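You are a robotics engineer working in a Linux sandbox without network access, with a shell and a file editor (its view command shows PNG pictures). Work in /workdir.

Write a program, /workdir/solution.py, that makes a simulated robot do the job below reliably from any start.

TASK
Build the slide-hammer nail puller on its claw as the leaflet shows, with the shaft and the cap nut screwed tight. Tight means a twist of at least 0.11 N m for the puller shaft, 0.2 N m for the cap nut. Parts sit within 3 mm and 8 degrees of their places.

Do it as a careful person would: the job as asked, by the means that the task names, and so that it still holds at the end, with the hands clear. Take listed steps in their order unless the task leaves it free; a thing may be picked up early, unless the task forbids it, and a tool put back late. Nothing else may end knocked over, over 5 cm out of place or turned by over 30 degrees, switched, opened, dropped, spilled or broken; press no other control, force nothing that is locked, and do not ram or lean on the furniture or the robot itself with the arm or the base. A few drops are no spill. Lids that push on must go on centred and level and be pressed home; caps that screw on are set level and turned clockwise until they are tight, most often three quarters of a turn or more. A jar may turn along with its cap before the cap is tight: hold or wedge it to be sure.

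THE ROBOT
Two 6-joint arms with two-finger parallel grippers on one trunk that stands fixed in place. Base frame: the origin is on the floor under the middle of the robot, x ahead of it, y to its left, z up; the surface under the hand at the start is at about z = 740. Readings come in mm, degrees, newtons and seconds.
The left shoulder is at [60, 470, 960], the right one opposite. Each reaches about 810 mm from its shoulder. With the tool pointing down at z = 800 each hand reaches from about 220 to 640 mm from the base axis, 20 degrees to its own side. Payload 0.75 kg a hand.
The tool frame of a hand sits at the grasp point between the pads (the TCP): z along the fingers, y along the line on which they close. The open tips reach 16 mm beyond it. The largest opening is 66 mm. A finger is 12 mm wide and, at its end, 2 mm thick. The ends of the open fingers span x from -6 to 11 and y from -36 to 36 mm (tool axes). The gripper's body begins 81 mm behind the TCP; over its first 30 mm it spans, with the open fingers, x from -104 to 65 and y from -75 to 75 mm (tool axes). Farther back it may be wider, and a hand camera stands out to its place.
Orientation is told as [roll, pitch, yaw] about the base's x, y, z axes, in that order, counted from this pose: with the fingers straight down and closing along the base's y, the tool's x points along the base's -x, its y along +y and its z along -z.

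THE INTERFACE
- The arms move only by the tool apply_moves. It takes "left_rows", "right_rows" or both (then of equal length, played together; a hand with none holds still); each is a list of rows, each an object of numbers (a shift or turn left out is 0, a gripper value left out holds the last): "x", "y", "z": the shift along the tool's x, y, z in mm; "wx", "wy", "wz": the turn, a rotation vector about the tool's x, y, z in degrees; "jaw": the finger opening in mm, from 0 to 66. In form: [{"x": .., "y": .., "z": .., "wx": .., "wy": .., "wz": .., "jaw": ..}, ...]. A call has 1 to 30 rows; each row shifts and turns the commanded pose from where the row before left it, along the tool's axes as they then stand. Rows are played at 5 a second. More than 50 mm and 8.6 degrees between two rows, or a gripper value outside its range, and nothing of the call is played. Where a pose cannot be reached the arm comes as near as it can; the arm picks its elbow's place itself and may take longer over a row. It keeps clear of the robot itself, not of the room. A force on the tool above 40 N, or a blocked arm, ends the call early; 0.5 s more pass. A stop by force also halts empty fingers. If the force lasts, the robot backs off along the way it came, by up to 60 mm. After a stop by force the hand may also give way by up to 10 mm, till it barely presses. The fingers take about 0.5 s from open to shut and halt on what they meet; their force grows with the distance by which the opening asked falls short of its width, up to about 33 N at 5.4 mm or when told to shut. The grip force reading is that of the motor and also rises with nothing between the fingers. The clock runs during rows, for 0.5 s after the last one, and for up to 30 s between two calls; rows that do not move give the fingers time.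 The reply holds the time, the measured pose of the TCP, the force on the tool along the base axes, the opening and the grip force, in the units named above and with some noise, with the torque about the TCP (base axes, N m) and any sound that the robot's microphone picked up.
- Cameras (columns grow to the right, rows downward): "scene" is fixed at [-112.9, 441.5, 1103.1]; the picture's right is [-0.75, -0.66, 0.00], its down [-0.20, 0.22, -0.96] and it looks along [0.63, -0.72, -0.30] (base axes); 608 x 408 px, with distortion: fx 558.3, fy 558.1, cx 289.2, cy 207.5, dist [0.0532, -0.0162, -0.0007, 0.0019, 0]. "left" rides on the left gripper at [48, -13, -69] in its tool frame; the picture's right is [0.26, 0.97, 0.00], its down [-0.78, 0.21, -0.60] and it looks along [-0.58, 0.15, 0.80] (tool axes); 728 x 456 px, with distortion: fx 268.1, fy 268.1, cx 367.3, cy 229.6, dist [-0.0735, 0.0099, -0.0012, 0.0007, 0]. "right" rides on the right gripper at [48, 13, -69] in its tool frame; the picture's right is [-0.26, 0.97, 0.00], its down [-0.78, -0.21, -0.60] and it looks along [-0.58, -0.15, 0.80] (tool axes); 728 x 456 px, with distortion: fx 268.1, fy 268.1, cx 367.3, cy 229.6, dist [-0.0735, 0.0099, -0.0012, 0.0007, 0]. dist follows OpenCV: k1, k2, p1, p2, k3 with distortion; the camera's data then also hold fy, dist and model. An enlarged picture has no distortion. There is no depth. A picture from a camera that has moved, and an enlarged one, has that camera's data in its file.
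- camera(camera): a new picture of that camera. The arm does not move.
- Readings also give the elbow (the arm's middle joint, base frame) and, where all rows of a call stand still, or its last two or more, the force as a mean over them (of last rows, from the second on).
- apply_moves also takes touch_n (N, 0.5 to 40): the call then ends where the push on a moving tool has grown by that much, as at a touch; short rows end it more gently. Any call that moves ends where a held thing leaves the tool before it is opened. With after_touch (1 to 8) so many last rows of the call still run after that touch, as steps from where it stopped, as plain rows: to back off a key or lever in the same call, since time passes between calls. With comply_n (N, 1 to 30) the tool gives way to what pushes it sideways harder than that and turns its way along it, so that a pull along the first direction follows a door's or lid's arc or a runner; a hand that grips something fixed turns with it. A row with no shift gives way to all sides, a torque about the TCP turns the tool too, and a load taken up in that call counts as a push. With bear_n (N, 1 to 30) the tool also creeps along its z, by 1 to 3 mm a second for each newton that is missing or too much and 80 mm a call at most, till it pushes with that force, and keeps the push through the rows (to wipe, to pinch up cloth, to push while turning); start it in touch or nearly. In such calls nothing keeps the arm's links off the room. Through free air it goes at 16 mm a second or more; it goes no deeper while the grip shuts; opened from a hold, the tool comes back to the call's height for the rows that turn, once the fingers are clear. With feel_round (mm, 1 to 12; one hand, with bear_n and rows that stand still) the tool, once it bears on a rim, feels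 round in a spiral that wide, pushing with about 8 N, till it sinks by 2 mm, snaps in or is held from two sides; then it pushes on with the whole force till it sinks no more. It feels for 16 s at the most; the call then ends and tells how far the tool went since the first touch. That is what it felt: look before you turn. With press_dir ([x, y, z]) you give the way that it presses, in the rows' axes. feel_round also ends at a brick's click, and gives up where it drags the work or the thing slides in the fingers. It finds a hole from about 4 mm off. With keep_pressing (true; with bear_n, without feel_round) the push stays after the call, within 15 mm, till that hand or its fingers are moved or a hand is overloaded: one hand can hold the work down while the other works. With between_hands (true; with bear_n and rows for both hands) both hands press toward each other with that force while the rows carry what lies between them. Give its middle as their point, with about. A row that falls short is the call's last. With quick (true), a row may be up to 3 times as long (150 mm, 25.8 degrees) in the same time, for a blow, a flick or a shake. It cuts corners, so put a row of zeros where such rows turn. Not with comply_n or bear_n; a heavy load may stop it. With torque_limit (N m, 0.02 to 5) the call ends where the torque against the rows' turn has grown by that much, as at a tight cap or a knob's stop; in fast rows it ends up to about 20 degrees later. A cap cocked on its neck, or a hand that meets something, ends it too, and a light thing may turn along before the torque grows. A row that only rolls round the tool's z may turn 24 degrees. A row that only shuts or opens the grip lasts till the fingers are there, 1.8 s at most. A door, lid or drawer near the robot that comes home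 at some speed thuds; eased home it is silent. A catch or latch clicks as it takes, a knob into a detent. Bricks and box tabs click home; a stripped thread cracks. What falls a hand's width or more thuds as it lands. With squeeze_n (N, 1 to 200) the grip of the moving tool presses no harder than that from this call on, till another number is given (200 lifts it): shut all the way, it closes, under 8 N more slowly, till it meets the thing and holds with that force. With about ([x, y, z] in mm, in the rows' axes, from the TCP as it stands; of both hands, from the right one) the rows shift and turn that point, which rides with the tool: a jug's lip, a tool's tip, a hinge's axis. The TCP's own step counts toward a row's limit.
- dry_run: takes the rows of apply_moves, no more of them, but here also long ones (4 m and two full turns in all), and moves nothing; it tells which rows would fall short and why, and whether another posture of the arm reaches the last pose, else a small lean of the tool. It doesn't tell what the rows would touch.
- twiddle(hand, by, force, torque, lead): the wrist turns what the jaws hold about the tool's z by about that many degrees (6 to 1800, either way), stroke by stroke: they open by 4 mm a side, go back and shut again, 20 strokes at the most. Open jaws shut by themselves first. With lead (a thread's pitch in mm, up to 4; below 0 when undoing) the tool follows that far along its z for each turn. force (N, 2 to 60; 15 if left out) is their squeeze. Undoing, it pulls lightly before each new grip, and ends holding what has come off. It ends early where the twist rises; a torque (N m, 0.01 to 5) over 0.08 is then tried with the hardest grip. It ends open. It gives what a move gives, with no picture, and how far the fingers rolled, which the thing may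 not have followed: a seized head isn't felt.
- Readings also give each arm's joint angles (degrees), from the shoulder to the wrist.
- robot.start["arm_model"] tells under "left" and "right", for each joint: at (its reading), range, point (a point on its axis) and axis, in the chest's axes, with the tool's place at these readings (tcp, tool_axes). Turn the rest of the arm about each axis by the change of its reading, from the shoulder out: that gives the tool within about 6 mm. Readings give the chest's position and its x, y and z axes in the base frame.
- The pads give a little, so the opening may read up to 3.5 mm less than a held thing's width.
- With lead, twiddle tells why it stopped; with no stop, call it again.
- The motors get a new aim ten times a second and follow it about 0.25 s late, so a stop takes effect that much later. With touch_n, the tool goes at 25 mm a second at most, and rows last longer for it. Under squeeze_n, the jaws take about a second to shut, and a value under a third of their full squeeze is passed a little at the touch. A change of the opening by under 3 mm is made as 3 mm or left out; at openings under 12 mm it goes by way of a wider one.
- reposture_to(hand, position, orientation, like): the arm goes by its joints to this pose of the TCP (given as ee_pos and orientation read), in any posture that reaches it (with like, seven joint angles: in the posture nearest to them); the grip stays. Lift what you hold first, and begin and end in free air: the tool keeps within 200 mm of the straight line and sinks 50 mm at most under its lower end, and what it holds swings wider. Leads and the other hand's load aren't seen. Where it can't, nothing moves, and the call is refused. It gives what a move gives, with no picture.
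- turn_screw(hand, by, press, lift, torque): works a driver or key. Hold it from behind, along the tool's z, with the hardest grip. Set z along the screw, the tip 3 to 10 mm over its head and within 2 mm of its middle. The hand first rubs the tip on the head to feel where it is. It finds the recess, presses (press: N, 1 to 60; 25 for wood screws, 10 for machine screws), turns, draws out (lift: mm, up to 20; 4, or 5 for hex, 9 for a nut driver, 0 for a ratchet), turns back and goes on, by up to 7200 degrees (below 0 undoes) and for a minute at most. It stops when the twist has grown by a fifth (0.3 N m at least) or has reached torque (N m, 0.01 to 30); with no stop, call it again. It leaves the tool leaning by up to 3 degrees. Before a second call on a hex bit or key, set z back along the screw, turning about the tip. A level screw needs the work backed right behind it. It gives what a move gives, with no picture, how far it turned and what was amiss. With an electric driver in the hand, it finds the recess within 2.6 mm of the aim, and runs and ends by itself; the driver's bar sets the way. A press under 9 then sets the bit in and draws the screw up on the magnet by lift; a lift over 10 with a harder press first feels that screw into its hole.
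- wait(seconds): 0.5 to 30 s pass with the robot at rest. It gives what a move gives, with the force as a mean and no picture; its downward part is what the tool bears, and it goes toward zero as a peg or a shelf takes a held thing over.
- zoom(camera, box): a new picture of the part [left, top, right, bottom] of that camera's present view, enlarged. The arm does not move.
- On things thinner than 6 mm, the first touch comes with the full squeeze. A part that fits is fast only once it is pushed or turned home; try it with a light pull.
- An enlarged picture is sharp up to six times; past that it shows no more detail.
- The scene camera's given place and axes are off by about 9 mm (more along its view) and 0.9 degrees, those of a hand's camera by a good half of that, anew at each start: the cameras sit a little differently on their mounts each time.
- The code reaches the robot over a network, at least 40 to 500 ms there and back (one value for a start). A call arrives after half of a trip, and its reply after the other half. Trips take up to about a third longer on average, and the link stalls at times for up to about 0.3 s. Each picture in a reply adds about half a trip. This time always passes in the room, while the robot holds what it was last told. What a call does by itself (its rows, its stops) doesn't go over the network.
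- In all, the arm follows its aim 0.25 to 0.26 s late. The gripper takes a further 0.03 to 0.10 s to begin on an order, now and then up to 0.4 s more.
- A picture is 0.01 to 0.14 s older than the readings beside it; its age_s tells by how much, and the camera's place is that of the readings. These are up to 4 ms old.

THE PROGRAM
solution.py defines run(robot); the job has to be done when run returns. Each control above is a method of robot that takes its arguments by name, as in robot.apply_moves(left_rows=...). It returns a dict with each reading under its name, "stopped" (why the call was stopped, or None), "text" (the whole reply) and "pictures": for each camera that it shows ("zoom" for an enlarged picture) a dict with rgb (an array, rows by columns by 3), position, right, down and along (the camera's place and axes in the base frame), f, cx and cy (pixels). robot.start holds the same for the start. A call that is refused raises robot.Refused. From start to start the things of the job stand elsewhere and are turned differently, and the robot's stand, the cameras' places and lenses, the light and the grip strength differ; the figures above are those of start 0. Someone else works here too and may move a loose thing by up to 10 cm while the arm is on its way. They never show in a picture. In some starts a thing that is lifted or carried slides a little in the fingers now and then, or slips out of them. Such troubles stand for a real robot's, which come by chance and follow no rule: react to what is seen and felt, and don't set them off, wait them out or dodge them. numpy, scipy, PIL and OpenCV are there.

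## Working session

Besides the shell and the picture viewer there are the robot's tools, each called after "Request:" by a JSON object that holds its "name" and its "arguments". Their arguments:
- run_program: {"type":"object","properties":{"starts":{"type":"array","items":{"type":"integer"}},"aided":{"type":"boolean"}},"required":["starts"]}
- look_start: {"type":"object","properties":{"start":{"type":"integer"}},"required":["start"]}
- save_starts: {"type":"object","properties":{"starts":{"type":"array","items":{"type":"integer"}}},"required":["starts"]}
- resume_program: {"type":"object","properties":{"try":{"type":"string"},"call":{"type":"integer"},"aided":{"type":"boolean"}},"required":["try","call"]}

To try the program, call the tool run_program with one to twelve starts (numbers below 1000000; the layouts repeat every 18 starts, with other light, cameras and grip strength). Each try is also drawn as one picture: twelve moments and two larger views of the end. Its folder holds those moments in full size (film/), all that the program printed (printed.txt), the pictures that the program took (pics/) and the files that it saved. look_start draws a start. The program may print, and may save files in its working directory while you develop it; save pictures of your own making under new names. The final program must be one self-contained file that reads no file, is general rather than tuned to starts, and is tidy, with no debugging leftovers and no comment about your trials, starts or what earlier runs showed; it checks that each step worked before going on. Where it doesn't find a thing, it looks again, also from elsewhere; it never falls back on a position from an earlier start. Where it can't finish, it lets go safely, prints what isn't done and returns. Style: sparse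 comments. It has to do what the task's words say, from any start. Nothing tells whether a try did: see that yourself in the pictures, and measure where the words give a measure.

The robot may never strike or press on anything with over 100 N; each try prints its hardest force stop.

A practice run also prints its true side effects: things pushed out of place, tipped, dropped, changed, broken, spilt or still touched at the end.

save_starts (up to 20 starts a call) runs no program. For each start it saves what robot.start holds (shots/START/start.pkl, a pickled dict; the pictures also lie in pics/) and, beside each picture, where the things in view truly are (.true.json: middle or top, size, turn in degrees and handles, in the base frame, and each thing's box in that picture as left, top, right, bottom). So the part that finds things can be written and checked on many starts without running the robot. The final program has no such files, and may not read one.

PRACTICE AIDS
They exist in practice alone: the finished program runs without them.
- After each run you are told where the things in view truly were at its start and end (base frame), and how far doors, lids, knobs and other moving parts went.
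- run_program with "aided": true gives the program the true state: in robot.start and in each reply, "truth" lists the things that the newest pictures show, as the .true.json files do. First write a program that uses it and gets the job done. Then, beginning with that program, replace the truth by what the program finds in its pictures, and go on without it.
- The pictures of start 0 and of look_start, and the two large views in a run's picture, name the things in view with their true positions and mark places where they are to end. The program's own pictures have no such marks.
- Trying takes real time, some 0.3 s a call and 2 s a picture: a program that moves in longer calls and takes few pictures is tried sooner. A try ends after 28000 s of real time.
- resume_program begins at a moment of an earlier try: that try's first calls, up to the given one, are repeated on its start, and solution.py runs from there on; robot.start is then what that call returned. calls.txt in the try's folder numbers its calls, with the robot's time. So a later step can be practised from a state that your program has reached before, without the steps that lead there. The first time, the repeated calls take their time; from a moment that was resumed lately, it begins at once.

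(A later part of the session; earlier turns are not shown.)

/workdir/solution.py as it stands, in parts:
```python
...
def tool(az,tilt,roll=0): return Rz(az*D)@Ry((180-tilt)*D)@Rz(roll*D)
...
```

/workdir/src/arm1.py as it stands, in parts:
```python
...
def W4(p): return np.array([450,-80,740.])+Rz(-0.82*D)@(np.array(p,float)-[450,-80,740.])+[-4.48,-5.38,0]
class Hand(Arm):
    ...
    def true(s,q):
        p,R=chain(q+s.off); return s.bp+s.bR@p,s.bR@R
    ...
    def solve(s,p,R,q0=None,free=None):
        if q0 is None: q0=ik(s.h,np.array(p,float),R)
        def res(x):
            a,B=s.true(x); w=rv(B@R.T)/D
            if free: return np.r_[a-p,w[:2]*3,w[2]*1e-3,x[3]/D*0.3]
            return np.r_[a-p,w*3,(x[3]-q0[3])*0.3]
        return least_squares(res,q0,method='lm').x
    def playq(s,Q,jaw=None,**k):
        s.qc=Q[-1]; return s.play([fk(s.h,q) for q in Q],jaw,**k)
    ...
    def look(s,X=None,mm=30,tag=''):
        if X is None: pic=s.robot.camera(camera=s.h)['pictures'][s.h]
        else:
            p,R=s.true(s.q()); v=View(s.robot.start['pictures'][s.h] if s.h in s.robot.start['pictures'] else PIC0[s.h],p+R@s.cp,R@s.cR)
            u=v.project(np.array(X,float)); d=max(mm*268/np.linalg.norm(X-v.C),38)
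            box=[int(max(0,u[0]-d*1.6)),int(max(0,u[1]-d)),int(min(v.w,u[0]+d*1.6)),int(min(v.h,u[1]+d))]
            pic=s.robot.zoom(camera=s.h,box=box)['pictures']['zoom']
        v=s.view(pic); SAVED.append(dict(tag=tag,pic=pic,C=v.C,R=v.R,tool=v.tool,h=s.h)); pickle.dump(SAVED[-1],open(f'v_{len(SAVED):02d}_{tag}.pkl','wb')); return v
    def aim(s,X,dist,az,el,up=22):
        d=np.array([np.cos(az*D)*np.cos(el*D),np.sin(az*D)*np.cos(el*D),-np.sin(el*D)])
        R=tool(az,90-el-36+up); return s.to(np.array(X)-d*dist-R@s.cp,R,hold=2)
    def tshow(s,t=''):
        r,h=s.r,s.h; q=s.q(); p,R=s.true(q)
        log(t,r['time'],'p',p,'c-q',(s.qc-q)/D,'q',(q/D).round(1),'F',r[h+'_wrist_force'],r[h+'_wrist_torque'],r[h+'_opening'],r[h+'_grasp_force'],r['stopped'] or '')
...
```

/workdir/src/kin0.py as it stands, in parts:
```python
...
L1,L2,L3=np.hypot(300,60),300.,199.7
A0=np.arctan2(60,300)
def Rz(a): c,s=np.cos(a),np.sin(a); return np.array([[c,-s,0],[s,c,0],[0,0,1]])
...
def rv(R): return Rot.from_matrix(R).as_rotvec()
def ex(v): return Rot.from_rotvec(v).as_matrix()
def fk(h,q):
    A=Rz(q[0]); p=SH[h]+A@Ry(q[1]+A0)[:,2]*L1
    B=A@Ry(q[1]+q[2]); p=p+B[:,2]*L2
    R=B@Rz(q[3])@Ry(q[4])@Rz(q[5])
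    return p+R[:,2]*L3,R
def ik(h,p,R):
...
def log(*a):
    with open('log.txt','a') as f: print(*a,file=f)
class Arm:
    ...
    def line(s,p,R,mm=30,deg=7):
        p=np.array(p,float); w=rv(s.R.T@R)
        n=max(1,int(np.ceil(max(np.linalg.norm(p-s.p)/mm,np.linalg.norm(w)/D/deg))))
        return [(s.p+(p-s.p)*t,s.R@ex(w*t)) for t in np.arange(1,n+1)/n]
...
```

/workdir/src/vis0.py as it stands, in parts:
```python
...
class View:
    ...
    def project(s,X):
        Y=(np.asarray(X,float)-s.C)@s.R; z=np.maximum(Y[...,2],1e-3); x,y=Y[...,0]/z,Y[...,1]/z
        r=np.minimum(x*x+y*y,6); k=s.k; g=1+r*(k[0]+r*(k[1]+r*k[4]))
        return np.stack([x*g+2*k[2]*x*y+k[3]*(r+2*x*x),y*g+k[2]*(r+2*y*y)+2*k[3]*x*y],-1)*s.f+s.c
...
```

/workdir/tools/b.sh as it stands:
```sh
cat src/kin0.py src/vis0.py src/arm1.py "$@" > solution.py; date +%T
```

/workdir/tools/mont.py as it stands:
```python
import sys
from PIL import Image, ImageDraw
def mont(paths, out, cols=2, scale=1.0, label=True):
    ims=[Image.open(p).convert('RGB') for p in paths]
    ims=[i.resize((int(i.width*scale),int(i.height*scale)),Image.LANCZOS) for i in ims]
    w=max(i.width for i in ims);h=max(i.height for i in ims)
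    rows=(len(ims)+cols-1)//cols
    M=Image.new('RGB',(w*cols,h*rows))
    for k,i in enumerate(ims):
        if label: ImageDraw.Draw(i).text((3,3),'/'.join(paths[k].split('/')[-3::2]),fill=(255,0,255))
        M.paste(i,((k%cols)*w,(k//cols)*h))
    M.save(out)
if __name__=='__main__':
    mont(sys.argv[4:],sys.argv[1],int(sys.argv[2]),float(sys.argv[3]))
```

View /tmp/a.png

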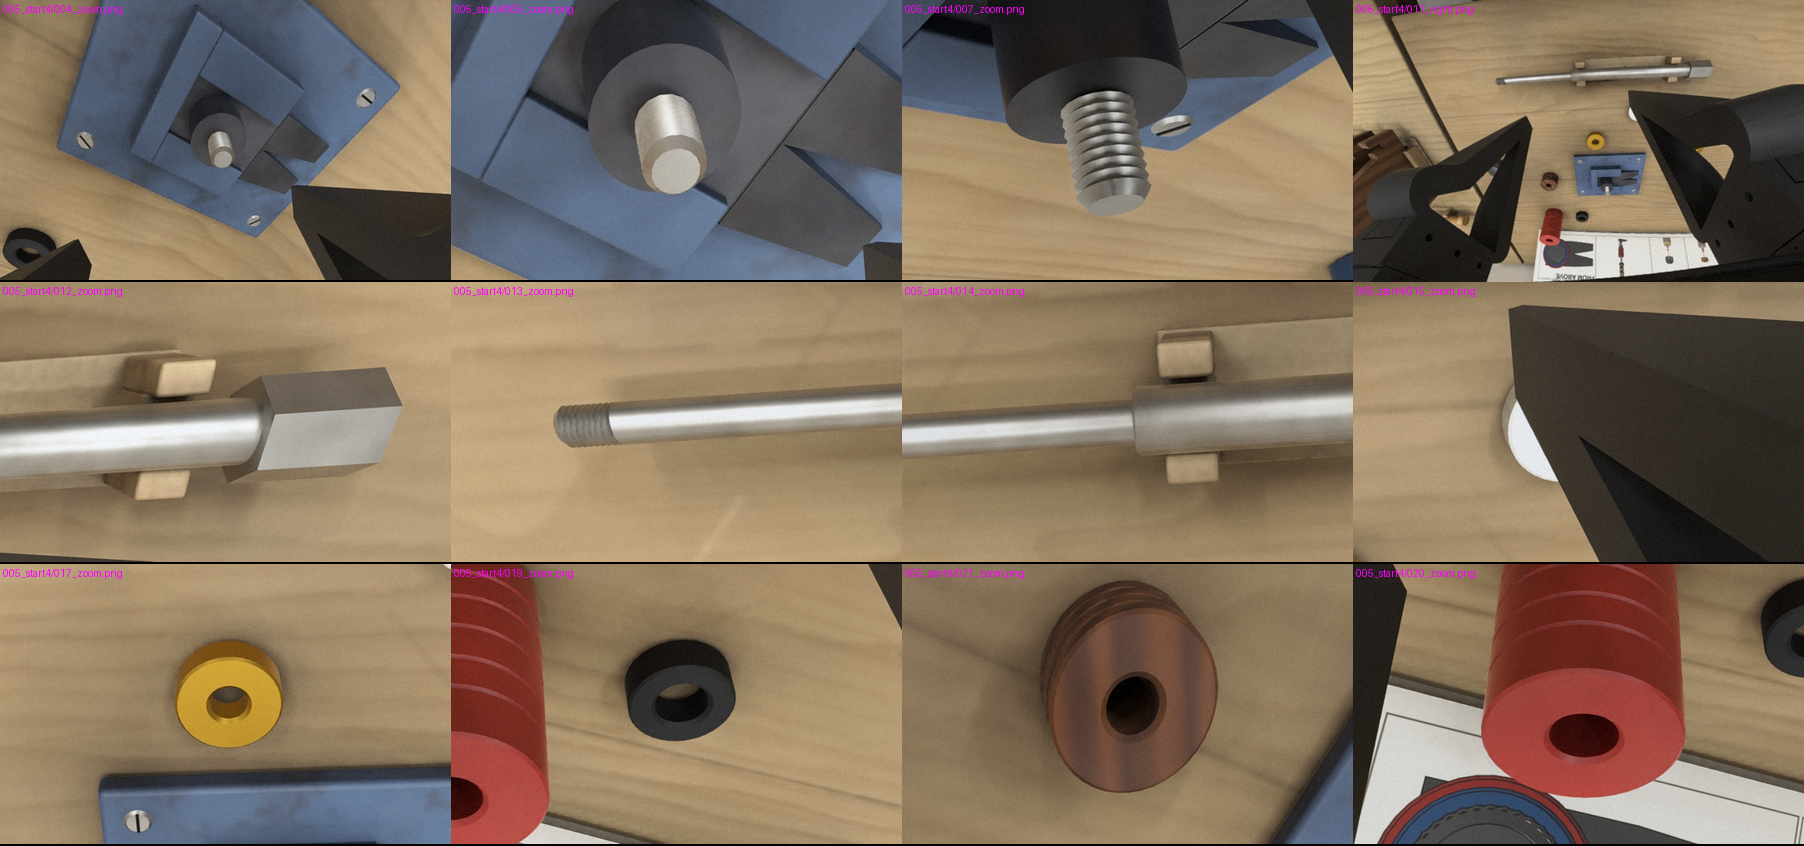

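```bash
cd /workdir; python3 - <<'E'
s=open('src/arm1.py').read()
s=s.replace("box=[int(max(0,u[0]-d*1.6))","u=np.clip(u,20,[v.w-20,v.h-20]); box=[int(max(0,u[0]-d*1.6))")
open('src/arm1.py','w').write(s)
s=open('src/e2.py').read().splitlines()
s=s[:3]+["    Rr.aim(W4([423,-280,760]),150,35,65); Rr.look(W4([423,-280,760]),20,'cap')"]+s[13:]
open('src/e2.py','w').write('\n'.join(s)+'\n')
E
sh tools/b.sh src/e2.py
cat > tools/rect.py <<'E'
import sys,pickle,glob
exec(open('src/kin0.py').read()+open('src/vis0.py').read()+open('src/arm1.py').read())
def load(f):
    d=pickle.load(open(f,'rb')); v=View(d['pic'],d['C'],d['R']); v.tool=d['tool']; return v
def rect(v,o,a,b,ra,rb,ppm,grid=5):
    A=np.arange(ra[0],ra[1],1/ppm);B=np.arange(rb[0],rb[1],1/ppm)
    X=np.array(o,float)+A[None,:,None]*np.array(a)+B[:,None,None]*np.array(b); uv=v.project(X).astype(np.float32)
    im=cv2.remap(v.rgb,uv[...,0],uv[...,1],cv2.INTER_CUBIC); ov=im.copy()
    for g in range(int(np.ceil(ra[0]/grid))*grid,int(ra[1])+1,grid):
        x=int(round((g-ra[0])*ppm)); cv2.line(ov,(x,0),(x,len(B)),(0,255,0),1); cv2.putText(im,str(g),(x+1,10),0,.33,(255,0,255))
    for g in range(int(np.ceil(rb[0]/grid))*grid,int(rb[1])+1,grid):
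        y=int(round((g-rb[0])*ppm)); cv2.line(ov,(0,y),(len(A),y),(0,255,0),1); cv2.putText(im,str(g),(0,y-1),0,.33,(255,0,255))
    return cv2.addWeighted(im,.75,ov,.25,0)
def save(ims,f='/tmp/a.png',W=1500):
    x=y=h=0;pos=[]
    for i in ims:
        if x+i.shape[1]>W: x=0;y+=h;h=0
        pos.append((x,y));x+=i.shape[1]+4;h=max(h,i.shape[0]+4)
    M=np.zeros((y+h,max(p[0]+i.shape[1] for p,i in zip(pos,ims)),3),np.uint8)
    for (x,y),i in zip(pos,ims): M[y:y+i.shape[0],x:x+i.shape[1]]=i
    cv2.imwrite(f,M[...,::-1])
E
cat > /tmp/h.py <<'E'
exec(open('tools/rect.py').read())
F=sorted(glob.glob('runs/005_start4/v_*.pkl'));V=[load(f) for f in F];print([f[16:] for f in F])
ex_,ey=Rz(-.82*D)[:,0],Rz(-.82*D)[:,1]
ims=[rect(V[0],W4([450,-81,748]),ey,ex_,(-70,60),(-60,60),4,10),rect(V[1],W4([450,-81,782]),ey,ex_,(-30,0),(-15,15),12),rect(V[1],W4([450,-81,770]),ey,ex_,(-30,0),(-15,15),12)]
sh=W4([286,-111,760])
ims+=[rect(V[4],sh,ey,ex_,(65,125),(-18,18),8),rect(V[5],sh,ey,ex_,(-125,-85),(-18,18),8),rect(V[6],sh,ey,ex_,(-50,0),(-18,18),8)]
for k,p in((8,[379,-116,749]),(9,[563,-147,750]),(10,[559,-205,798]),(11,[455,-195,759])): ims.append(rect(V[k],W4(p),ey,ex_,(-20,20),(-20,20),8))
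save(ims,W=1400)
E
python3 /tmp/h.py
```

```text
05:49:13
['v_01_fix.pkl', 'v_02_stud.pkl', 'v_03_stud.pkl', 'v_04_shaft.pkl', 'v_05_hex.pkl', 'v_06_tip.pkl', 'v_07_shoulder.pkl', 'v_08_spacer.pkl', 'v_09_ferrule.pkl', 'v_10_buffer.pkl', 'v_11_weight.pkl', 'v_12_grip.pkl']
```

View /tmp/a.png

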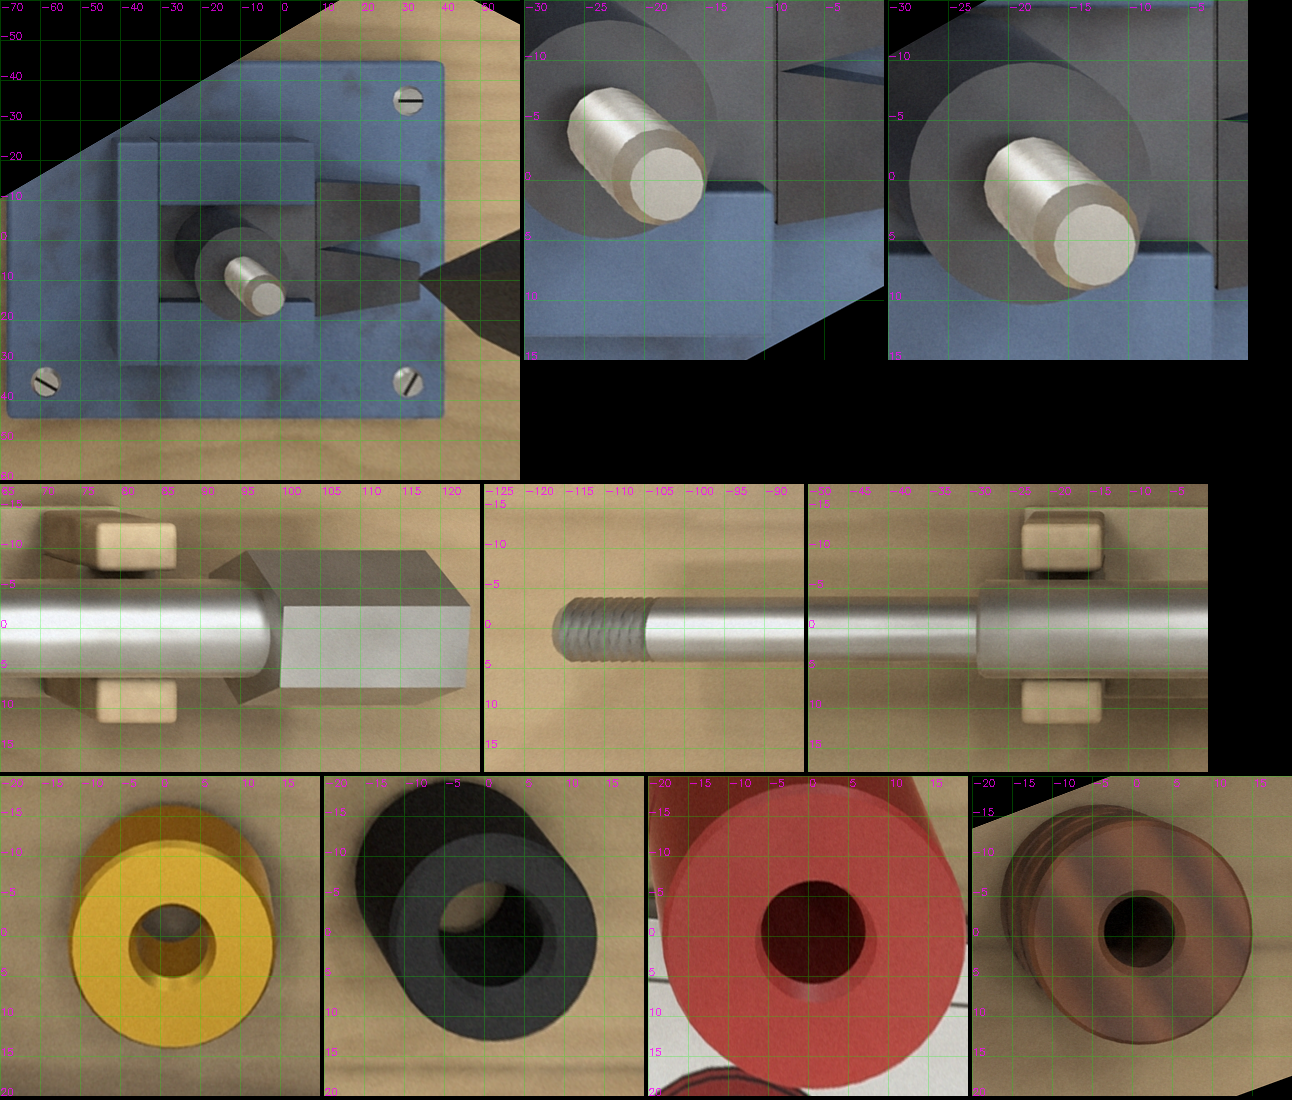

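Request:
{"name": "run_program", "arguments": {"starts": [4]}}

```text
start 4: the program ran to its end; ended at 144 s after 123 calls; force stops 0; side effects: none; picture: runs/006_start4/film.png
truly, at the start (base frame, mm): anvil ring middle [489.0, 46.0, 744.0], turned 76.0 degrees; rubber buffer middle [563.0, -147.0, 745.0], turned 163.0 degrees; sliding weight middle [559.0, -205.0, 769.0], turned 71.0 degrees; stop collar middle [548.0, 100.0, 746.0], turned 29.0 degrees; brass ferrule middle [379.0, -116.0, 744.0], turned 30.0 degrees; leather grip middle [458.0, 139.0, 749.0], turned -86.0 degrees; white spacer middle [335.0, -58.0, 744.0], turned -102.0 degrees; leather grip middle [455.0, -195.0, 749.0], turned 35.0 degrees; brass ferrule middle [397.0, 30.0, 744.0], turned 172.0 degrees; puller shaft middle [286.0, -111.0, 760.0], turned 180.0 degrees; cap nut middle [423.0, -280.0, 750.0], turned -166.0 degrees; tote end middle [410.0, -427.0, 827.0], turned -90.0 degrees; puller claw middle [450.0, -81.0, 765.0], turned -90.0 degrees; tote end middle [410.0, -469.0, 827.0], turned -90.0 degrees; wax middle [315.0, 225.0, 749.0], turned -78.0 degrees; cross divider middle [410.0, -511.0, 770.0], turned -90.0 degrees
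truly, at the end (base frame, mm): anvil ring middle [489.0, 46.0, 744.0], turned 76.0 degrees; rubber buffer middle [563.0, -147.0, 745.0], turned 163.0 degrees; sliding weight middle [559.0, -205.0, 769.0], turned 71.0 degrees; stop collar middle [548.0, 100.0, 746.0], turned 29.0 degrees; brass ferrule middle [379.0, -116.0, 744.0], turned 30.0 degrees; leather grip middle [458.0, 139.0, 749.0], turned -86.0 degrees; white spacer middle [335.0, -58.0, 744.0], turned -102.0 degrees; leather grip middle [455.0, -195.0, 749.0], turned 35.0 degrees; brass ferrule middle [397.0, 30.0, 744.0], turned 172.0 degrees; puller shaft middle [286.0, -111.0, 760.0], turned 180.0 degrees; cap nut middle [423.0, -280.0, 750.0], turned -166.0 degrees; puller claw middle [450.0, -81.0, 765.0], turned -90.0 degrees; tote end middle [410.0, -427.0, 827.0], turned -90.0 degrees; blue card box right front ear middle [324.0, 319.0, 741.0], turned to -0.0 degrees (shut 90.0, open 0.0); blue card box inner wall middle [272.0, 430.0, 741.0], turned to 0.0 degrees (shut 90.0, open 0.0); blue card box wall top middle [299.0, 430.0, 741.0], turned to -0.0 degrees (shut 90.0, open 0.0)
truly, parts that move: blue card box right front ear turns from 90 (shut) to 0 (open) degrees: -0 at the start, -0 to -0 on the way, -0 at the end; blue card box inner wall turns from 90 (shut) to 0 (open) degrees: 0 at the start, 0 to 0 on the way, 0 at the end; blue card box wall top turns from 90 (shut) to 0 (open) degrees: -0 at the start, -0 to -0 on the way, -0 at the end
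```

```bash
cd /workdir; d=$(ls -d runs/* | tail -1); python3 - $d <<'E'
import sys,re
L=open(sys.argv[1]+'/log.txt').read().splitlines()
cur=None
for l in L:
    m=re.match(r'(\d) (-?1) (\S+) \[(.*)\]',l)
    if m:
        j=int(m[1]); v=m[4].split()
        if cur!=j: print('\njoint',j,end=': '); cur=j
        print(f"{m[3]}>{v[j]}",end=' ')
    else: print('\n'+l,end='')
E
```

```text
joint 0: 0.1>0.31 0.2>0.28 0.3>0.29 0.4>0.3 0.5>0.37 0.6>0.38 0.7>0.53 0.8>0.67 0.7>0.67 0.6>0.68 0.5>0.67 0.4>0.67 0.3>0.66 0.2>0.62 0.1>0.63 0.0>0.39 -0.1>0.17 -0.2>0.11 -0.3>-0.06 -0.4>-0.07 -0.5>-0.2 -0.6>-0.3 
joint 4: 0.15>0.17 0.3>0.11 0.45>0.66 0.6>0.66 0.75>0.64 0.9>1.14 1.05>1.23 1.2>1.22 1.05>1.22 0.9>1.22 0.75>1.44 0.6>1.27 0.45>1.25 0.3>0.94 0.15>0.64 0.0>0.64 -0.15>0.26 -0.3>0.26 -0.45>-0.12 -0.6>-0.45 -0.75>-0.46 -0.9>-0.51 
joint 1: 0.25>-0.09 0.5>0.06 0.75>0.26 1.0>0.37 1.25>0.73 1.5>0.93 1.75>1.08 2.0>1.55 1.75>1.51 1.5>1.57 1.25>1.52 1.0>1.51 0.75>1.49 0.5>1.43 0.25>1.17 0.0>0.75 -0.25>0.57 -0.5>0.42 -0.75>-0. -1.0>-0.08 -1.25>-0.38 -1.5>-0.55 
joint 2: 0.2>-0.09 0.4>0.08 0.6>0.18 0.8>0.41 1.0>0.62 1.2>0.76 1.4>1.2 1.6>1.34 1.4>1.38 1.2>1.36 1.0>1.29 0.8>1.01 0.6>0.74 0.4>0.51 0.2>0.1 0.0>0.05 -0.2>0.01 -0.4>-0.1 -0.6>-0.39 -0.8>-0.46 -1.0>-0.5 -1.2>-0.94 
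joint 3: 0.2>0.68 0.4>0.56 0.6>1.28 0.8>1.09 1.0>1.47 1.2>1.64 1.0>1.64 0.8>1.67 0.6>0.76 0.4>0.8 0.2>0.76 0.0>0.76 -0.2>0.19 -0.4>0.14 -0.6>0.05 -0.8>0.11 
 135.1 p [ 423.48 -295.86  826.84] c-q [-0.07  0.08  0.13 -0.44 -0.14  0.59] q [ 25.9  17.9 115.3   1.9  33.5 -14.8] F [-0.2, -0.3, -0.4] [-0.02, -0.09, 0.07] 66.1 0.1 
 137.2 p [ 479.03 -112.71  898.47] c-q [ 0.07  0.11 -0.2   0.78 -0.56 -0.74] q [41.6 23.3 99.  -0.8 15.9 -3.3] F [-2.5, -4.1, 0.3] [-0.05, 0.07, 0.02] 66.1 0.0 
sing 138.8 p [479.4  -23.44 828.32] c-q [ 0.15  0.14 -0.3   0.33 -0.56 -0.31] q [47.9 41.  81.7 -0.3 17.6 -3.9] F [-3.4, -4.5, 1.0] [-0.07, 0.03, 0.01] 66.1 0.0 
sing 140.3 p [442.77 -63.3  789.67] c-q [ 0.25 -1.4   0.76  4.2  -0.51 -4.3 ] q [48.  37.7 97.7 -4.2  5.4  0.4] F [2.6, 4.2, -3.5] [-0.02, 0.05, -0.02] 66.1 0.1 
sing 142.0 p [ 379.75 -139.5   794.69] c-q [-0.11 -0.88  0.49 -1.38 -0.3   1.46] q [ 47.2  25.3 122.5   1.4  -7.5  -5. ] F [1.3, 3.1, -2.9] [-0.02, 0.05, 0.02] 66.1 0.1 
sing 143.6 p [ 374.75 -142.01  889.03] c-q [-0.5  -0.86 -0.66  2.16  0.   -2.17] q [ 47.5  10.3 120.6  -2.2  10.3  -1.8] F [-1.2, 0.8, -3.0] [0.04, -0.03, 0.02] 66.1 0.2 
```

```bash
cd /workdir
cat > /tmp/h.py <<'E'
exec(open('tools/rect.py').read())
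F=sorted(glob.glob('runs/006_start4/v_*.pkl'));V=[load(f) for f in F];print([f[16:] for f in F])
ex_,ey=Rz(-.82*D)[:,0],Rz(-.82*D)[:,1]
import re
H=Hand.__new__(Hand); 
class RB: start=pickle.load(open('shots/4/start.pkl','rb'))
H=Hand(RB,'right'); q=H.solve([450,-98,1015],tool(45,40),free=1); p,R=H.true(q)
ims=[rect(V[3],p,R[:,2],R[:,0],(-200,30),(-130,90),3,20),V[0].rgb[::1,130:600]]
for k,p in((1,[489,46,749]),(2,[548,100,752])): ims.append(rect(V[k],W4(p),ey,ex_,(-20,20),(-20,20),8))
ims.append(rect(V[0],W4([423,-280,760]),ey,ex_,(-20,20),(-20,20),8))
save(ims,W=1400)
E
python3 /tmp/h.py
```

```text
['v_01_cap.pkl', 'v_02_anvil.pkl', 'v_03_collar.pkl', 'v_04_gripper.pkl']
```

View /tmp/a.png

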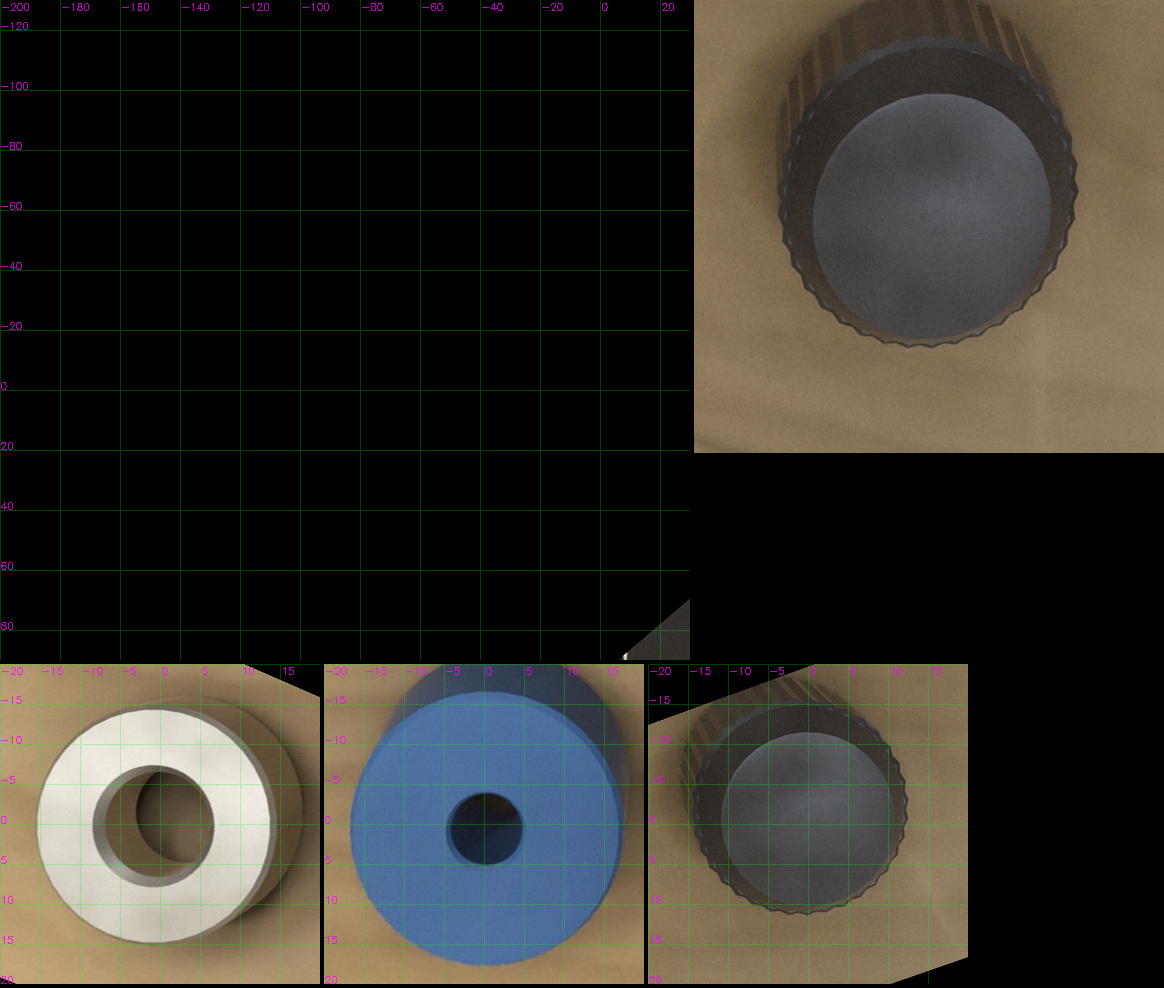

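```bash
cd /workdir; cat >> src/arm1.py <<'E'
def slack(q):
    e=np.sin(q[1]+A0)*L1; w=e+np.sin(q[1]+q[2])*L2; t=w+85*np.sin(q[1]+q[2]+q[4])
    g=9.81e-3*(0.56*e+0.75*(0.4*e+0.6*w)+0.75*t)
    hi=np.array([.13,.45-.1*(g-6),.38,.35,.0,.25]); lo=np.array([-.13,-.6-.25*(g-5.5),-.38,-.05,-.35,-.4])
    return (hi+lo)/2*D,(hi-lo)/2*D
def follow(s,Q,jaw=None,hold=1,**k):
    out=[]; prev=getattr(s,'qd',s.qc); sg=getattr(s,'sg',np.zeros(6)); s.corr=getattr(s,'corr',np.zeros(6))
    for q in Q:
        sg=np.clip(sg+(q-prev)/(0.08*D),-1,1); prev=q; b,d=slack(q); out.append(q+b+sg*d+s.corr)
    s.qd,s.sg=prev,sg
    return s.playq(out+[out[-1]]*hold,jaw,**k)
def jp(s,q,mm=40,deg=7):
    qa=getattr(s,'qd',s.qc)
    for n in range(1,300):
        Q=[qa+(q-qa)*t for t in np.arange(n+1)/n]; P=[fk(s.h,x) for x in Q]
        if all(np.linalg.norm(a[0]-b[0])<mm and np.linalg.norm(rv(a[1].T@b[1]))<deg*D for a,b in zip(P,P[1:])): return Q[1:]
def to(s,p,R,jaw=None,hold=1,free=None,q0=None,**k):
    q=s.solve(p,R,q0,free=free); s.follow(s.jp(q),jaw,hold,**k); return q
def lin(s,p,R=None,mm=8,jaw=None,hold=1,**k):
    a,A=s.true(s.qd); R=A if R is None else R; p=np.array(p,float); w=rv(A.T@R); n=max(1,int(np.ceil(max(np.linalg.norm(p-a)/mm,np.linalg.norm(w)/D/6))))
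    Q=[s.qd]
    for t in np.arange(1,n+1)/n: Q.append(s.solve(a+(p-a)*t,A@ex(w*t),Q[-1]))
    return s.follow(Q[1:],jaw,hold,**k)
def trim(s,pt=np.zeros(3),tol=0.7,n=6,zw=1):
    a,A=s.true(s.qd); goal=a+A@pt
    for i in range(n):
        q=s.q(); p,R=s.true(q); e=(goal-p-R@pt); log('  trim',e,(s.qd-q)/D)
        if np.linalg.norm(e*[1,1,zw])<tol: return True
        d=s.qd-q; new=np.where(abs(d)>np.array([.04,.05,.06,.2,.15,.3])*D,np.sign(d),0)
        same=new==s.sg; s.corr=s.corr+np.where(same,d*0.9,0); s.sg=np.where(new!=0,new,s.sg*0.5)
        s.follow([s.qd],hold=1)
def truth(s,names,r=None):
    for t in (r or s.r).get('truth',[]):
        if t['name'] in names: log('   T',t['name'],t['centre'],t['yaw'],t['tilt'],t['foot_top_z'])
Hand.follow,Hand.jp,Hand.to,Hand.lin,Hand.trim,Hand.truth=follow,jp,to,lin,trim,truth
E
cat > src/e3.py <<'E'
def run(robot):
    L,Rr=Hand(robot,'left'),Hand(robot,'right')
    L.to([300,200,1000],tool(-50,0))
    N=('puller shaft','puller claw')
    ey=Rz(-.82*D)[:,1]; S=80; th=75
    G=W4([286,-111+115.5-S,760]); R=tool(90-.82,90-th,180); gp=np.array([2.5,0,4])
    q0=ik('right',G,R); log(q0/D)
    Rr.to(G-R@gp+[0,0,100],R,jaw=40); Rr.tshow('above')
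    Rr.lin(G-R@gp+[0,0,25],mm=15); Rr.trim(tol=1); Rr.lin(G-R@gp,mm=6); Rr.trim(tol=1,n=3); Rr.tshow('at')
    Rr.look(None,0,'grasp'); Rr.truth(N,Rr.r)
    Rr.follow([Rr.qd],jaw=0,hold=4); Rr.tshow('shut'); Rr.truth(N)
    Rr.lin(G-R@gp+[0,0,30],mm=6);Rr.tshow('lift'); Rr.truth(N)
    Rr.lin(G-R@gp+[0,0,190],mm=20);Rr.tshow('lift'); Rr.truth(N)
    stud=W4([450,-99.7,782]); R=tool(40,th)
    Rr.to(stud+[0,0,S+60]-R@gp,R); Rr.tshow('over'); Rr.truth(N)
    p,R_=Rr.true(Rr.qd); g=p-R[:,2]*60
    L.aim(g,260,-50,10,15); L.look(g,130,'gripper'); 
    Rr.lin(stud+[0,0,S+8]-R@gp); Rr.trim(); Rr.tshow('near'); Rr.truth(N)
    L.aim(stud+[0,0,15],150,-50,20,15); L.look(stud+[0,0,12],22,'side'); Rr.tshow('near'); L.look(None,0,'side'); Rr.look(None,0,'own')
    robot.zoom(camera='scene',box=[230,240,320,300])
    Rr.follow([Rr.qd]); Rr.truth(N)
E
sh tools/b.sh src/e3.py; cat > tools/last.sh <<'E'
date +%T; d=$(ls -d runs/* | tail -1); echo $d; cat $d/log.txt | cut -c1-260
E
```

```text
05:53:29
```

Request:
{"name": "run_program", "arguments": {"starts": [4], "aided": true}}

```text
start 4: the program ran to its end; ended at 40 s after 20 calls; force stops 0; side effects: np shaft is still touched; picture: runs/007_start4/film.png
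truly, at the start (base frame, mm): anvil ring middle [489.0, 46.0, 744.0], turned 76.0 degrees; rubber buffer middle [563.0, -147.0, 745.0], turned 163.0 degrees; sliding weight middle [559.0, -205.0, 769.0], turned 71.0 degrees; stop collar middle [548.0, 100.0, 746.0], turned 29.0 degrees; brass ferrule middle [379.0, -116.0, 744.0], turned 30.0 degrees; leather grip middle [458.0, 139.0, 749.0], turned -86.0 degrees; white spacer middle [335.0, -58.0, 744.0], turned -102.0 degrees; leather grip middle [455.0, -195.0, 749.0], turned 35.0 degrees; brass ferrule middle [397.0, 30.0, 744.0], turned 172.0 degrees; puller shaft middle [286.0, -111.0, 760.0], turned 180.0 degrees; cap nut middle [423.0, -280.0, 750.0], turned -166.0 degrees; tote end middle [410.0, -427.0, 827.0], turned -90.0 degrees; puller claw middle [450.0, -81.0, 765.0], turned -90.0 degrees; tote end middle [410.0, -469.0, 827.0], turned -90.0 degrees; wax middle [315.0, 225.0, 749.0], turned -78.0 degrees; cross divider middle [410.0, -511.0, 770.0], turned -90.0 degrees
truly, at the end (base frame, mm): anvil ring middle [489.0, 46.0, 744.0], turned 76.0 degrees; rubber buffer middle [563.0, -147.0, 745.0], turned 163.0 degrees; sliding weight middle [559.0, -205.0, 769.0], turned 71.0 degrees; stop collar middle [548.0, 100.0, 746.0], turned 29.0 degrees; brass ferrule middle [379.0, -116.0, 744.0], turned 30.0 degrees; leather grip middle [458.0, 139.0, 749.0], turned -86.0 degrees; white spacer middle [335.0, -58.0, 744.0], turned -102.0 degrees; leather grip middle [455.0, -195.0, 749.0], turned 35.0 degrees; brass ferrule middle [397.0, 30.0, 744.0], turned 172.0 degrees; puller shaft middle [450.0, -100.0, 904.0], turned 39.0 degrees; cap nut middle [423.0, -280.0, 750.0], turned -166.0 degrees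; puller claw middle [450.0, -81.0, 765.0], turned -90.0 degrees; nail puller leaflet middle [727.0, -47.0, 873.0], turned -95.0 degrees; pins middle [405.0, 225.0, 749.0], turned -95.0 degrees; brads middle [495.0, 220.0, 749.0], turned -81.0 degrees; wax middle [315.0, 225.0, 749.0], turned -78.0 degrees
truly, parts that move: blue card box right front ear turns from 90 (shut) to 0 (open) degrees: -0 at the start, -0 to -0 on the way, -0 at the end; blue card box right side turns from 90 (shut) to 0 (open) degrees: 0 at the start, 0 to 0 on the way, 0 at the end
```

```bash
cd /workdir; sh tools/last.sh; d=$(ls -d runs/* | tail -1); python3 tools/mont.py /tmp/a.png 3 0.7 $(ls $d/pics/*.png | tail -n +4)
```

```text
05:55:07
runs/007_start4
[ 56.98  32.3  107.35  16.74  28.61 133.89]
above 6.2 p [283.45 -81.39 862.77] c-q [ 0.12  0.23  0.61  0.89 -0.18 -0.34] q [ 58.1  19.9 104.2   9.1  41.2 139.4] F [0.8, 0.5, 1.8] [0.0, 0.05, 0.05] 39.9 0.1 
  trim [-0.66 -0.2  -0.65] [-0.03  0.14 -0.13  0.26  0.33 -0.12]
  trim [-0.73 -0.17 -0.4 ] [-0.01  0.08 -0.07  0.25  0.26 -0.04]
at 10.3 p [282.28 -81.82 763.62] c-q [-0.04  0.46  0.28  0.6  -0.09 -0.44] q [ 58.   32.2 107.3  14.4  26.1 132.7] F [0.5, 0.1, 0.9] [-0.02, 0.05, 0.01] 39.9 0.0 
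   T puller shaft [286.0, -111.0, 760.0] 180.0 90 [751.0, 769.0]
   T puller claw [450.0, -81.0, 765.0] -90.0 0 [748.0, 782.0]
shut 12.9 p [279.95 -81.64 762.79] c-q [-0.19  0.37  0.23  0.13 -0.25  0.16] q [ 58.2  32.3 107.4  14.8  26.3 132.1] F [-0.4, -0.3, 2.3] [-0.07, 0.05, 0.01] 10.3 32.1 
   T puller shaft [285.0, -110.0, 760.0] -180.0 90 [751.0, 769.0]
   T puller claw [450.0, -81.0, 765.0] -90.0 0 [748.0, 782.0]
lift 15.0 p [280.17 -83.92 789.76] c-q [-0.12 -1.25 -0.41  0.6  -0.22 -0.21] q [ 58.2  28.5 107.1  12.1  30.8 135.3] F [-0.6, -0.8, -4.6] [0.04, 0.0, 0.03] 10.3 32.2 
   T puller shaft [285.0, -112.0, 787.0] -171.0 90 [777.0, 796.0]
   T puller claw [450.0, -81.0, 765.0] -90.0 0 [748.0, 782.0]
lift 17.9 p [281.51 -84.04 947.15] c-q [-0.01 -1.19 -0.76  0.7   0.13 -0.15] q [ 58.3  12.7  96.9   6.7  56.4 142.7] F [-0.3, -1.1, -4.8] [0.08, -0.01, 0.03] 10.3 31.8 
   T puller shaft [286.0, -112.0, 944.0] -166.0 89 [934.0, 954.0]
   T puller claw [450.0, -81.0, 765.0] -90.0 0 [748.0, 782.0]
over 23.8 p [ 441.59 -106.03  921.52] c-q [-0.37  0.04  0.45 -0.34 -0.5   0.  ] q [ 47.1  21.4 123.2   7.7 -41.8  -7.8] F [0.7, 0.9, 1.1] [-0.04, 0.08, 0.04] 10.3 31.3 
   T puller shaft [449.0, -99.0, 952.0] 39.0 1 [836.0, 1067.0]
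   T puller claw [450.0, -81.0, 765.0] -90.0 0 [748.0, 782.0]
  trim [1.24 0.06 3.62] [-0.02 -0.11 -0.02  0.17 -0.75  0.  ]
  trim [-0.64  0.84  0.28] [ 0.02 -0.09 -0.02 -0.31  0.21 -0.02]
  trim [-0.46  0.34  0.18] [ 0.03 -0.06  0.03 -0.1   0.08  0.02]
near 33.6 p [ 443.23 -107.48  873.27] c-q [-0.   -0.94 -0.07 -0.15 -0.59  0.02] q [ 46.8  30.  123.    6.2 -50.6  -5.6] F [0.4, 0.0, -4.7] [0.05, -0.01, -0.03] 10.3 32.2 
   T puller shaft [450.0, -101.0, 903.0] 39.0 1 [788.0, 1019.0]
   T puller claw [450.0, -81.0, 765.0] -90.0 0 [748.0, 782.0]
near 33.6 p [ 443.23 -107.48  873.27] c-q [-0.   -0.94 -0.07 -0.15 -0.59  0.02] q [ 46.8  30.  123.    6.2 -50.6  -5.6] F [0.4, 0.0, -4.7] [0.05, -0.01, -0.03] 10.3 32.2 
   T puller shaft [450.0, -100.0, 904.0] 39.0 1 [789.0, 1020.0]
   T puller claw [450.0, -81.0, 765.0] -90.0 0 [748.0, 782.0]
```

View /tmp/a.png

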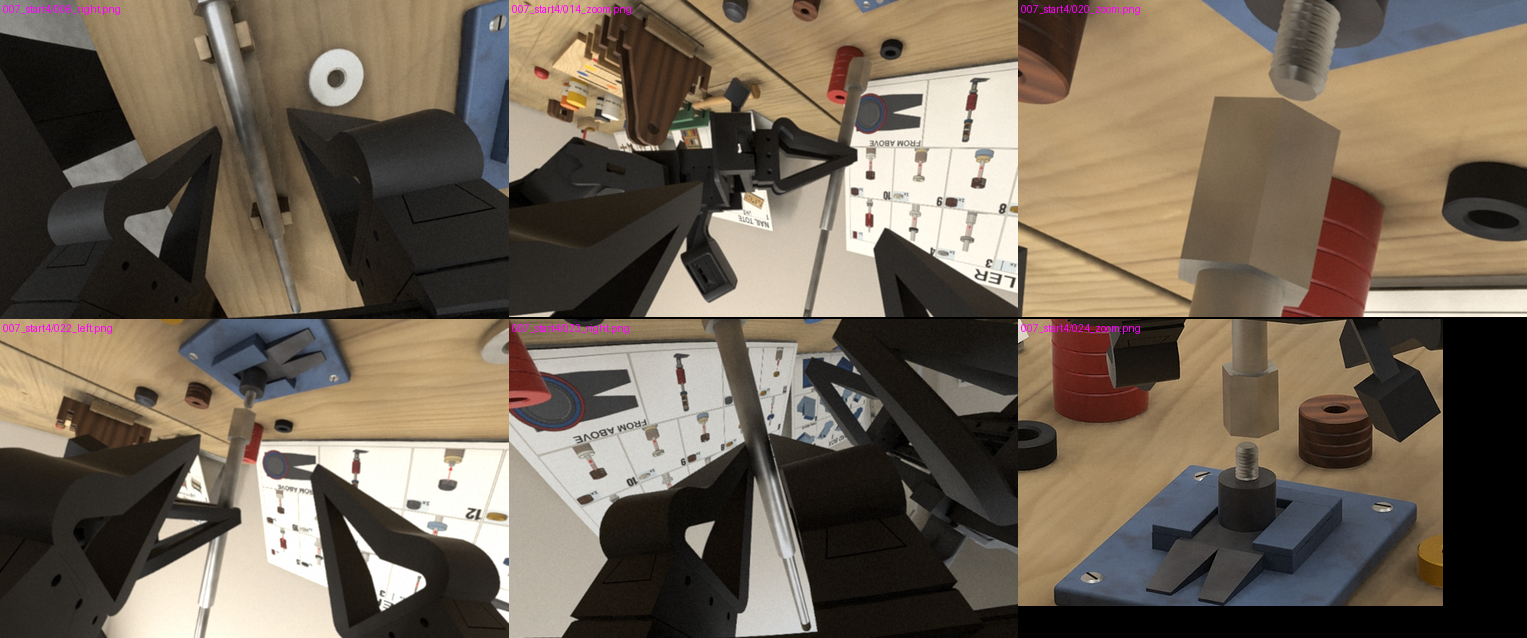

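```bash
cd /workdir; cat >> src/arm1.py <<'E'
def resume(s,cq):
    q=s.q(); s.qd=q.copy(); s.qc=q+np.array(cq)*D; s.p,s.R=fk(s.h,s.qc); s.sg=np.zeros(6); s.corr=np.zeros(6)
def orbit(s,c,deg,dz=0,step=7,jaw=None,hold=1,**k):
    a,A=s.true(s.qd); n=int(np.ceil(abs(deg)/step)); Q=[s.qd]
    for t in np.arange(1,n+1)/n:
        Z=Rz(deg*t*D); Q.append(s.solve(c+Z@(a-c)+[0,0,dz*t],Z@A,Q[-1]))
    return s.follow(Q[1:],jaw,hold,**k)
def dump(s):
    log('STATE',s.h,repr({k:np.round(getattr(s,k),6).tolist() for k in('qc','qd','sg','corr')}))
def restore(s,d):
    for k,v in d.items(): setattr(s,k,np.array(v))
    s.p,s.R=fk(s.h,s.qc)
Hand.resume,Hand.orbit,Hand.dump,Hand.restore=resume,orbit,dump,restore
E
cat > src/e4.py <<'E'
def run(robot):
    L,Rr=Hand(robot,'left'),Hand(robot,'right')
    N=('puller shaft','puller claw')
    Rr.resume([0,-.94,-.07,-.15,-.59,.02]); L.resume([0]*6); Rr.corr=Rr.qc-Rr.qd-slack(Rr.qd)[0]; Rr.corr[1]=-.2*D
    L.to([330,130,950],tool(-50,30))
    p,R=Rr.true(Rr.qd); stud=W4([450,-99.7,782])
    for dz in(4,8,12,16,20,24):
        Rr.lin(p-[0,0,dz],mm=2); Rr.tshow(f'down{dz}'); Rr.truth(N[:1])
    robot.zoom(camera='scene',box=[230,240,320,300])
    Rr.orbit(stud,20); Rr.tshow('ccw'); Rr.truth(N)
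    for i in range(4):
        Rr.orbit(stud,-20); Rr.tshow('cw'); Rr.truth(N[:1])
    robot.zoom(camera='scene',box=[230,240,320,300])
    Rr.truth(N); Rr.dump(); L.dump()
E
sh tools/b.sh src/e4.py; tail -2 runs/007_start4/calls.txt
cat > /tmp/h.py <<'E'
exec(open('tools/rect.py').read())
v=load('runs/007_start4/v_02_gripper.pkl')
class RB: start=pickle.load(open('shots/4/start.pkl','rb'))
H=Hand(RB,'right'); p,R=H.true(np.array([47.1,21.4,123.2,7.7,-41.8,-7.8])*D)
v.rgb=(255*(v.rgb/255)**.6).astype(np.uint8)
save([rect(v,p,R[:,2],R[:,0],(-200,30),(-130,90),3,20)])
E
python3 /tmp/h.py
```

```text
05:55:32
19 38.0 s zoom
20 39.5 s apply_moves
```

View /tmp/a.png

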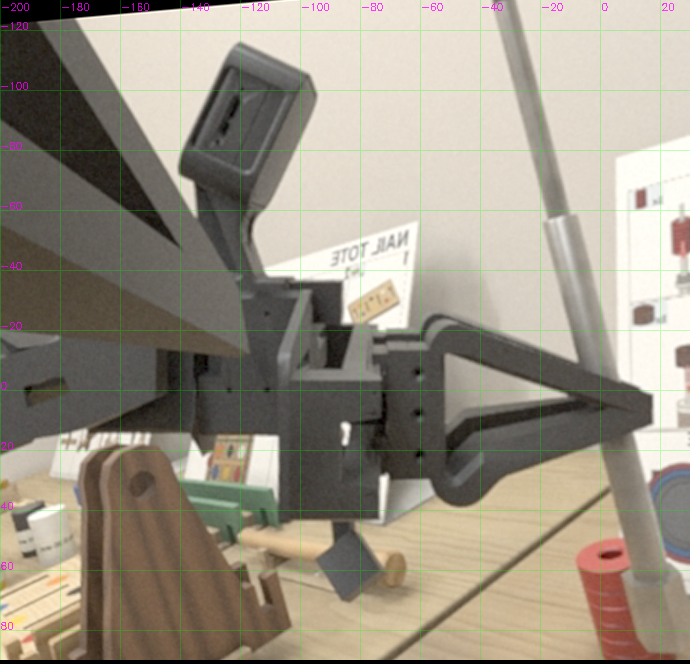

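Request:
{"name": "resume_program", "arguments": {"try": "007_start4", "call": 20, "aided": true}}

```text
start 4: the program ran to its end; ended at 61 s after 14 calls; force stops 0; side effects: np shaft is still touched; picture: runs/008_start4/film.png
truly, at the start (base frame, mm): anvil ring middle [489.0, 46.0, 744.0], turned 76.0 degrees; rubber buffer middle [563.0, -147.0, 745.0], turned 163.0 degrees; sliding weight middle [559.0, -205.0, 769.0], turned 71.0 degrees; stop collar middle [548.0, 100.0, 746.0], turned 29.0 degrees; brass ferrule middle [379.0, -116.0, 744.0], turned 30.0 degrees; leather grip middle [458.0, 139.0, 749.0], turned -86.0 degrees; white spacer middle [335.0, -58.0, 744.0], turned -102.0 degrees; leather grip middle [455.0, -195.0, 749.0], turned 35.0 degrees; brass ferrule middle [397.0, 30.0, 744.0], turned 172.0 degrees; puller shaft middle [286.0, -111.0, 760.0], turned 180.0 degrees; cap nut middle [423.0, -280.0, 750.0], turned -166.0 degrees; tote end middle [410.0, -427.0, 827.0], turned -90.0 degrees; puller claw middle [450.0, -81.0, 765.0], turned -90.0 degrees; tote end middle [410.0, -469.0, 827.0], turned -90.0 degrees; wax middle [315.0, 225.0, 749.0], turned -78.0 degrees; cross divider middle [410.0, -511.0, 770.0], turned -90.0 degrees
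truly, at the end (base frame, mm): anvil ring middle [489.0, 46.0, 744.0], turned 76.0 degrees; rubber buffer middle [563.0, -147.0, 745.0], turned 163.0 degrees; sliding weight middle [559.0, -205.0, 769.0], turned 71.0 degrees; stop collar middle [548.0, 100.0, 746.0], turned 29.0 degrees; brass ferrule middle [379.0, -116.0, 744.0], turned 30.0 degrees; leather grip middle [458.0, 139.0, 749.0], turned -86.0 degrees; white spacer middle [335.0, -58.0, 744.0], turned -102.0 degrees; leather grip middle [455.0, -195.0, 749.0], turned 35.0 degrees; brass ferrule middle [397.0, 30.0, 744.0], turned 172.0 degrees; puller shaft middle [451.0, -100.0, 890.0], turned -39.0 degrees; cap nut middle [423.0, -280.0, 750.0], turned -166.0 degrees; puller claw middle [450.0, -81.0, 765.0], turned -91.0 degrees; wax middle [315.0, 225.0, 749.0], turned -78.0 degrees; pins middle [405.0, 225.0, 749.0], turned -95.0 degrees; brads middle [495.0, 220.0, 749.0], turned -81.0 degrees; nail puller leaflet middle [727.0, -47.0, 873.0], turned -95.0 degrees
truly, parts that move: blue card box right front ear turns from 90 (shut) to 0 (open) degrees: -0 at the start, -0 to -0 on the way, -0 at the end; blue card box right side turns from 90 (shut) to 0 (open) degrees: 0 at the start, 0 to 0 on the way, 0 at the end
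```

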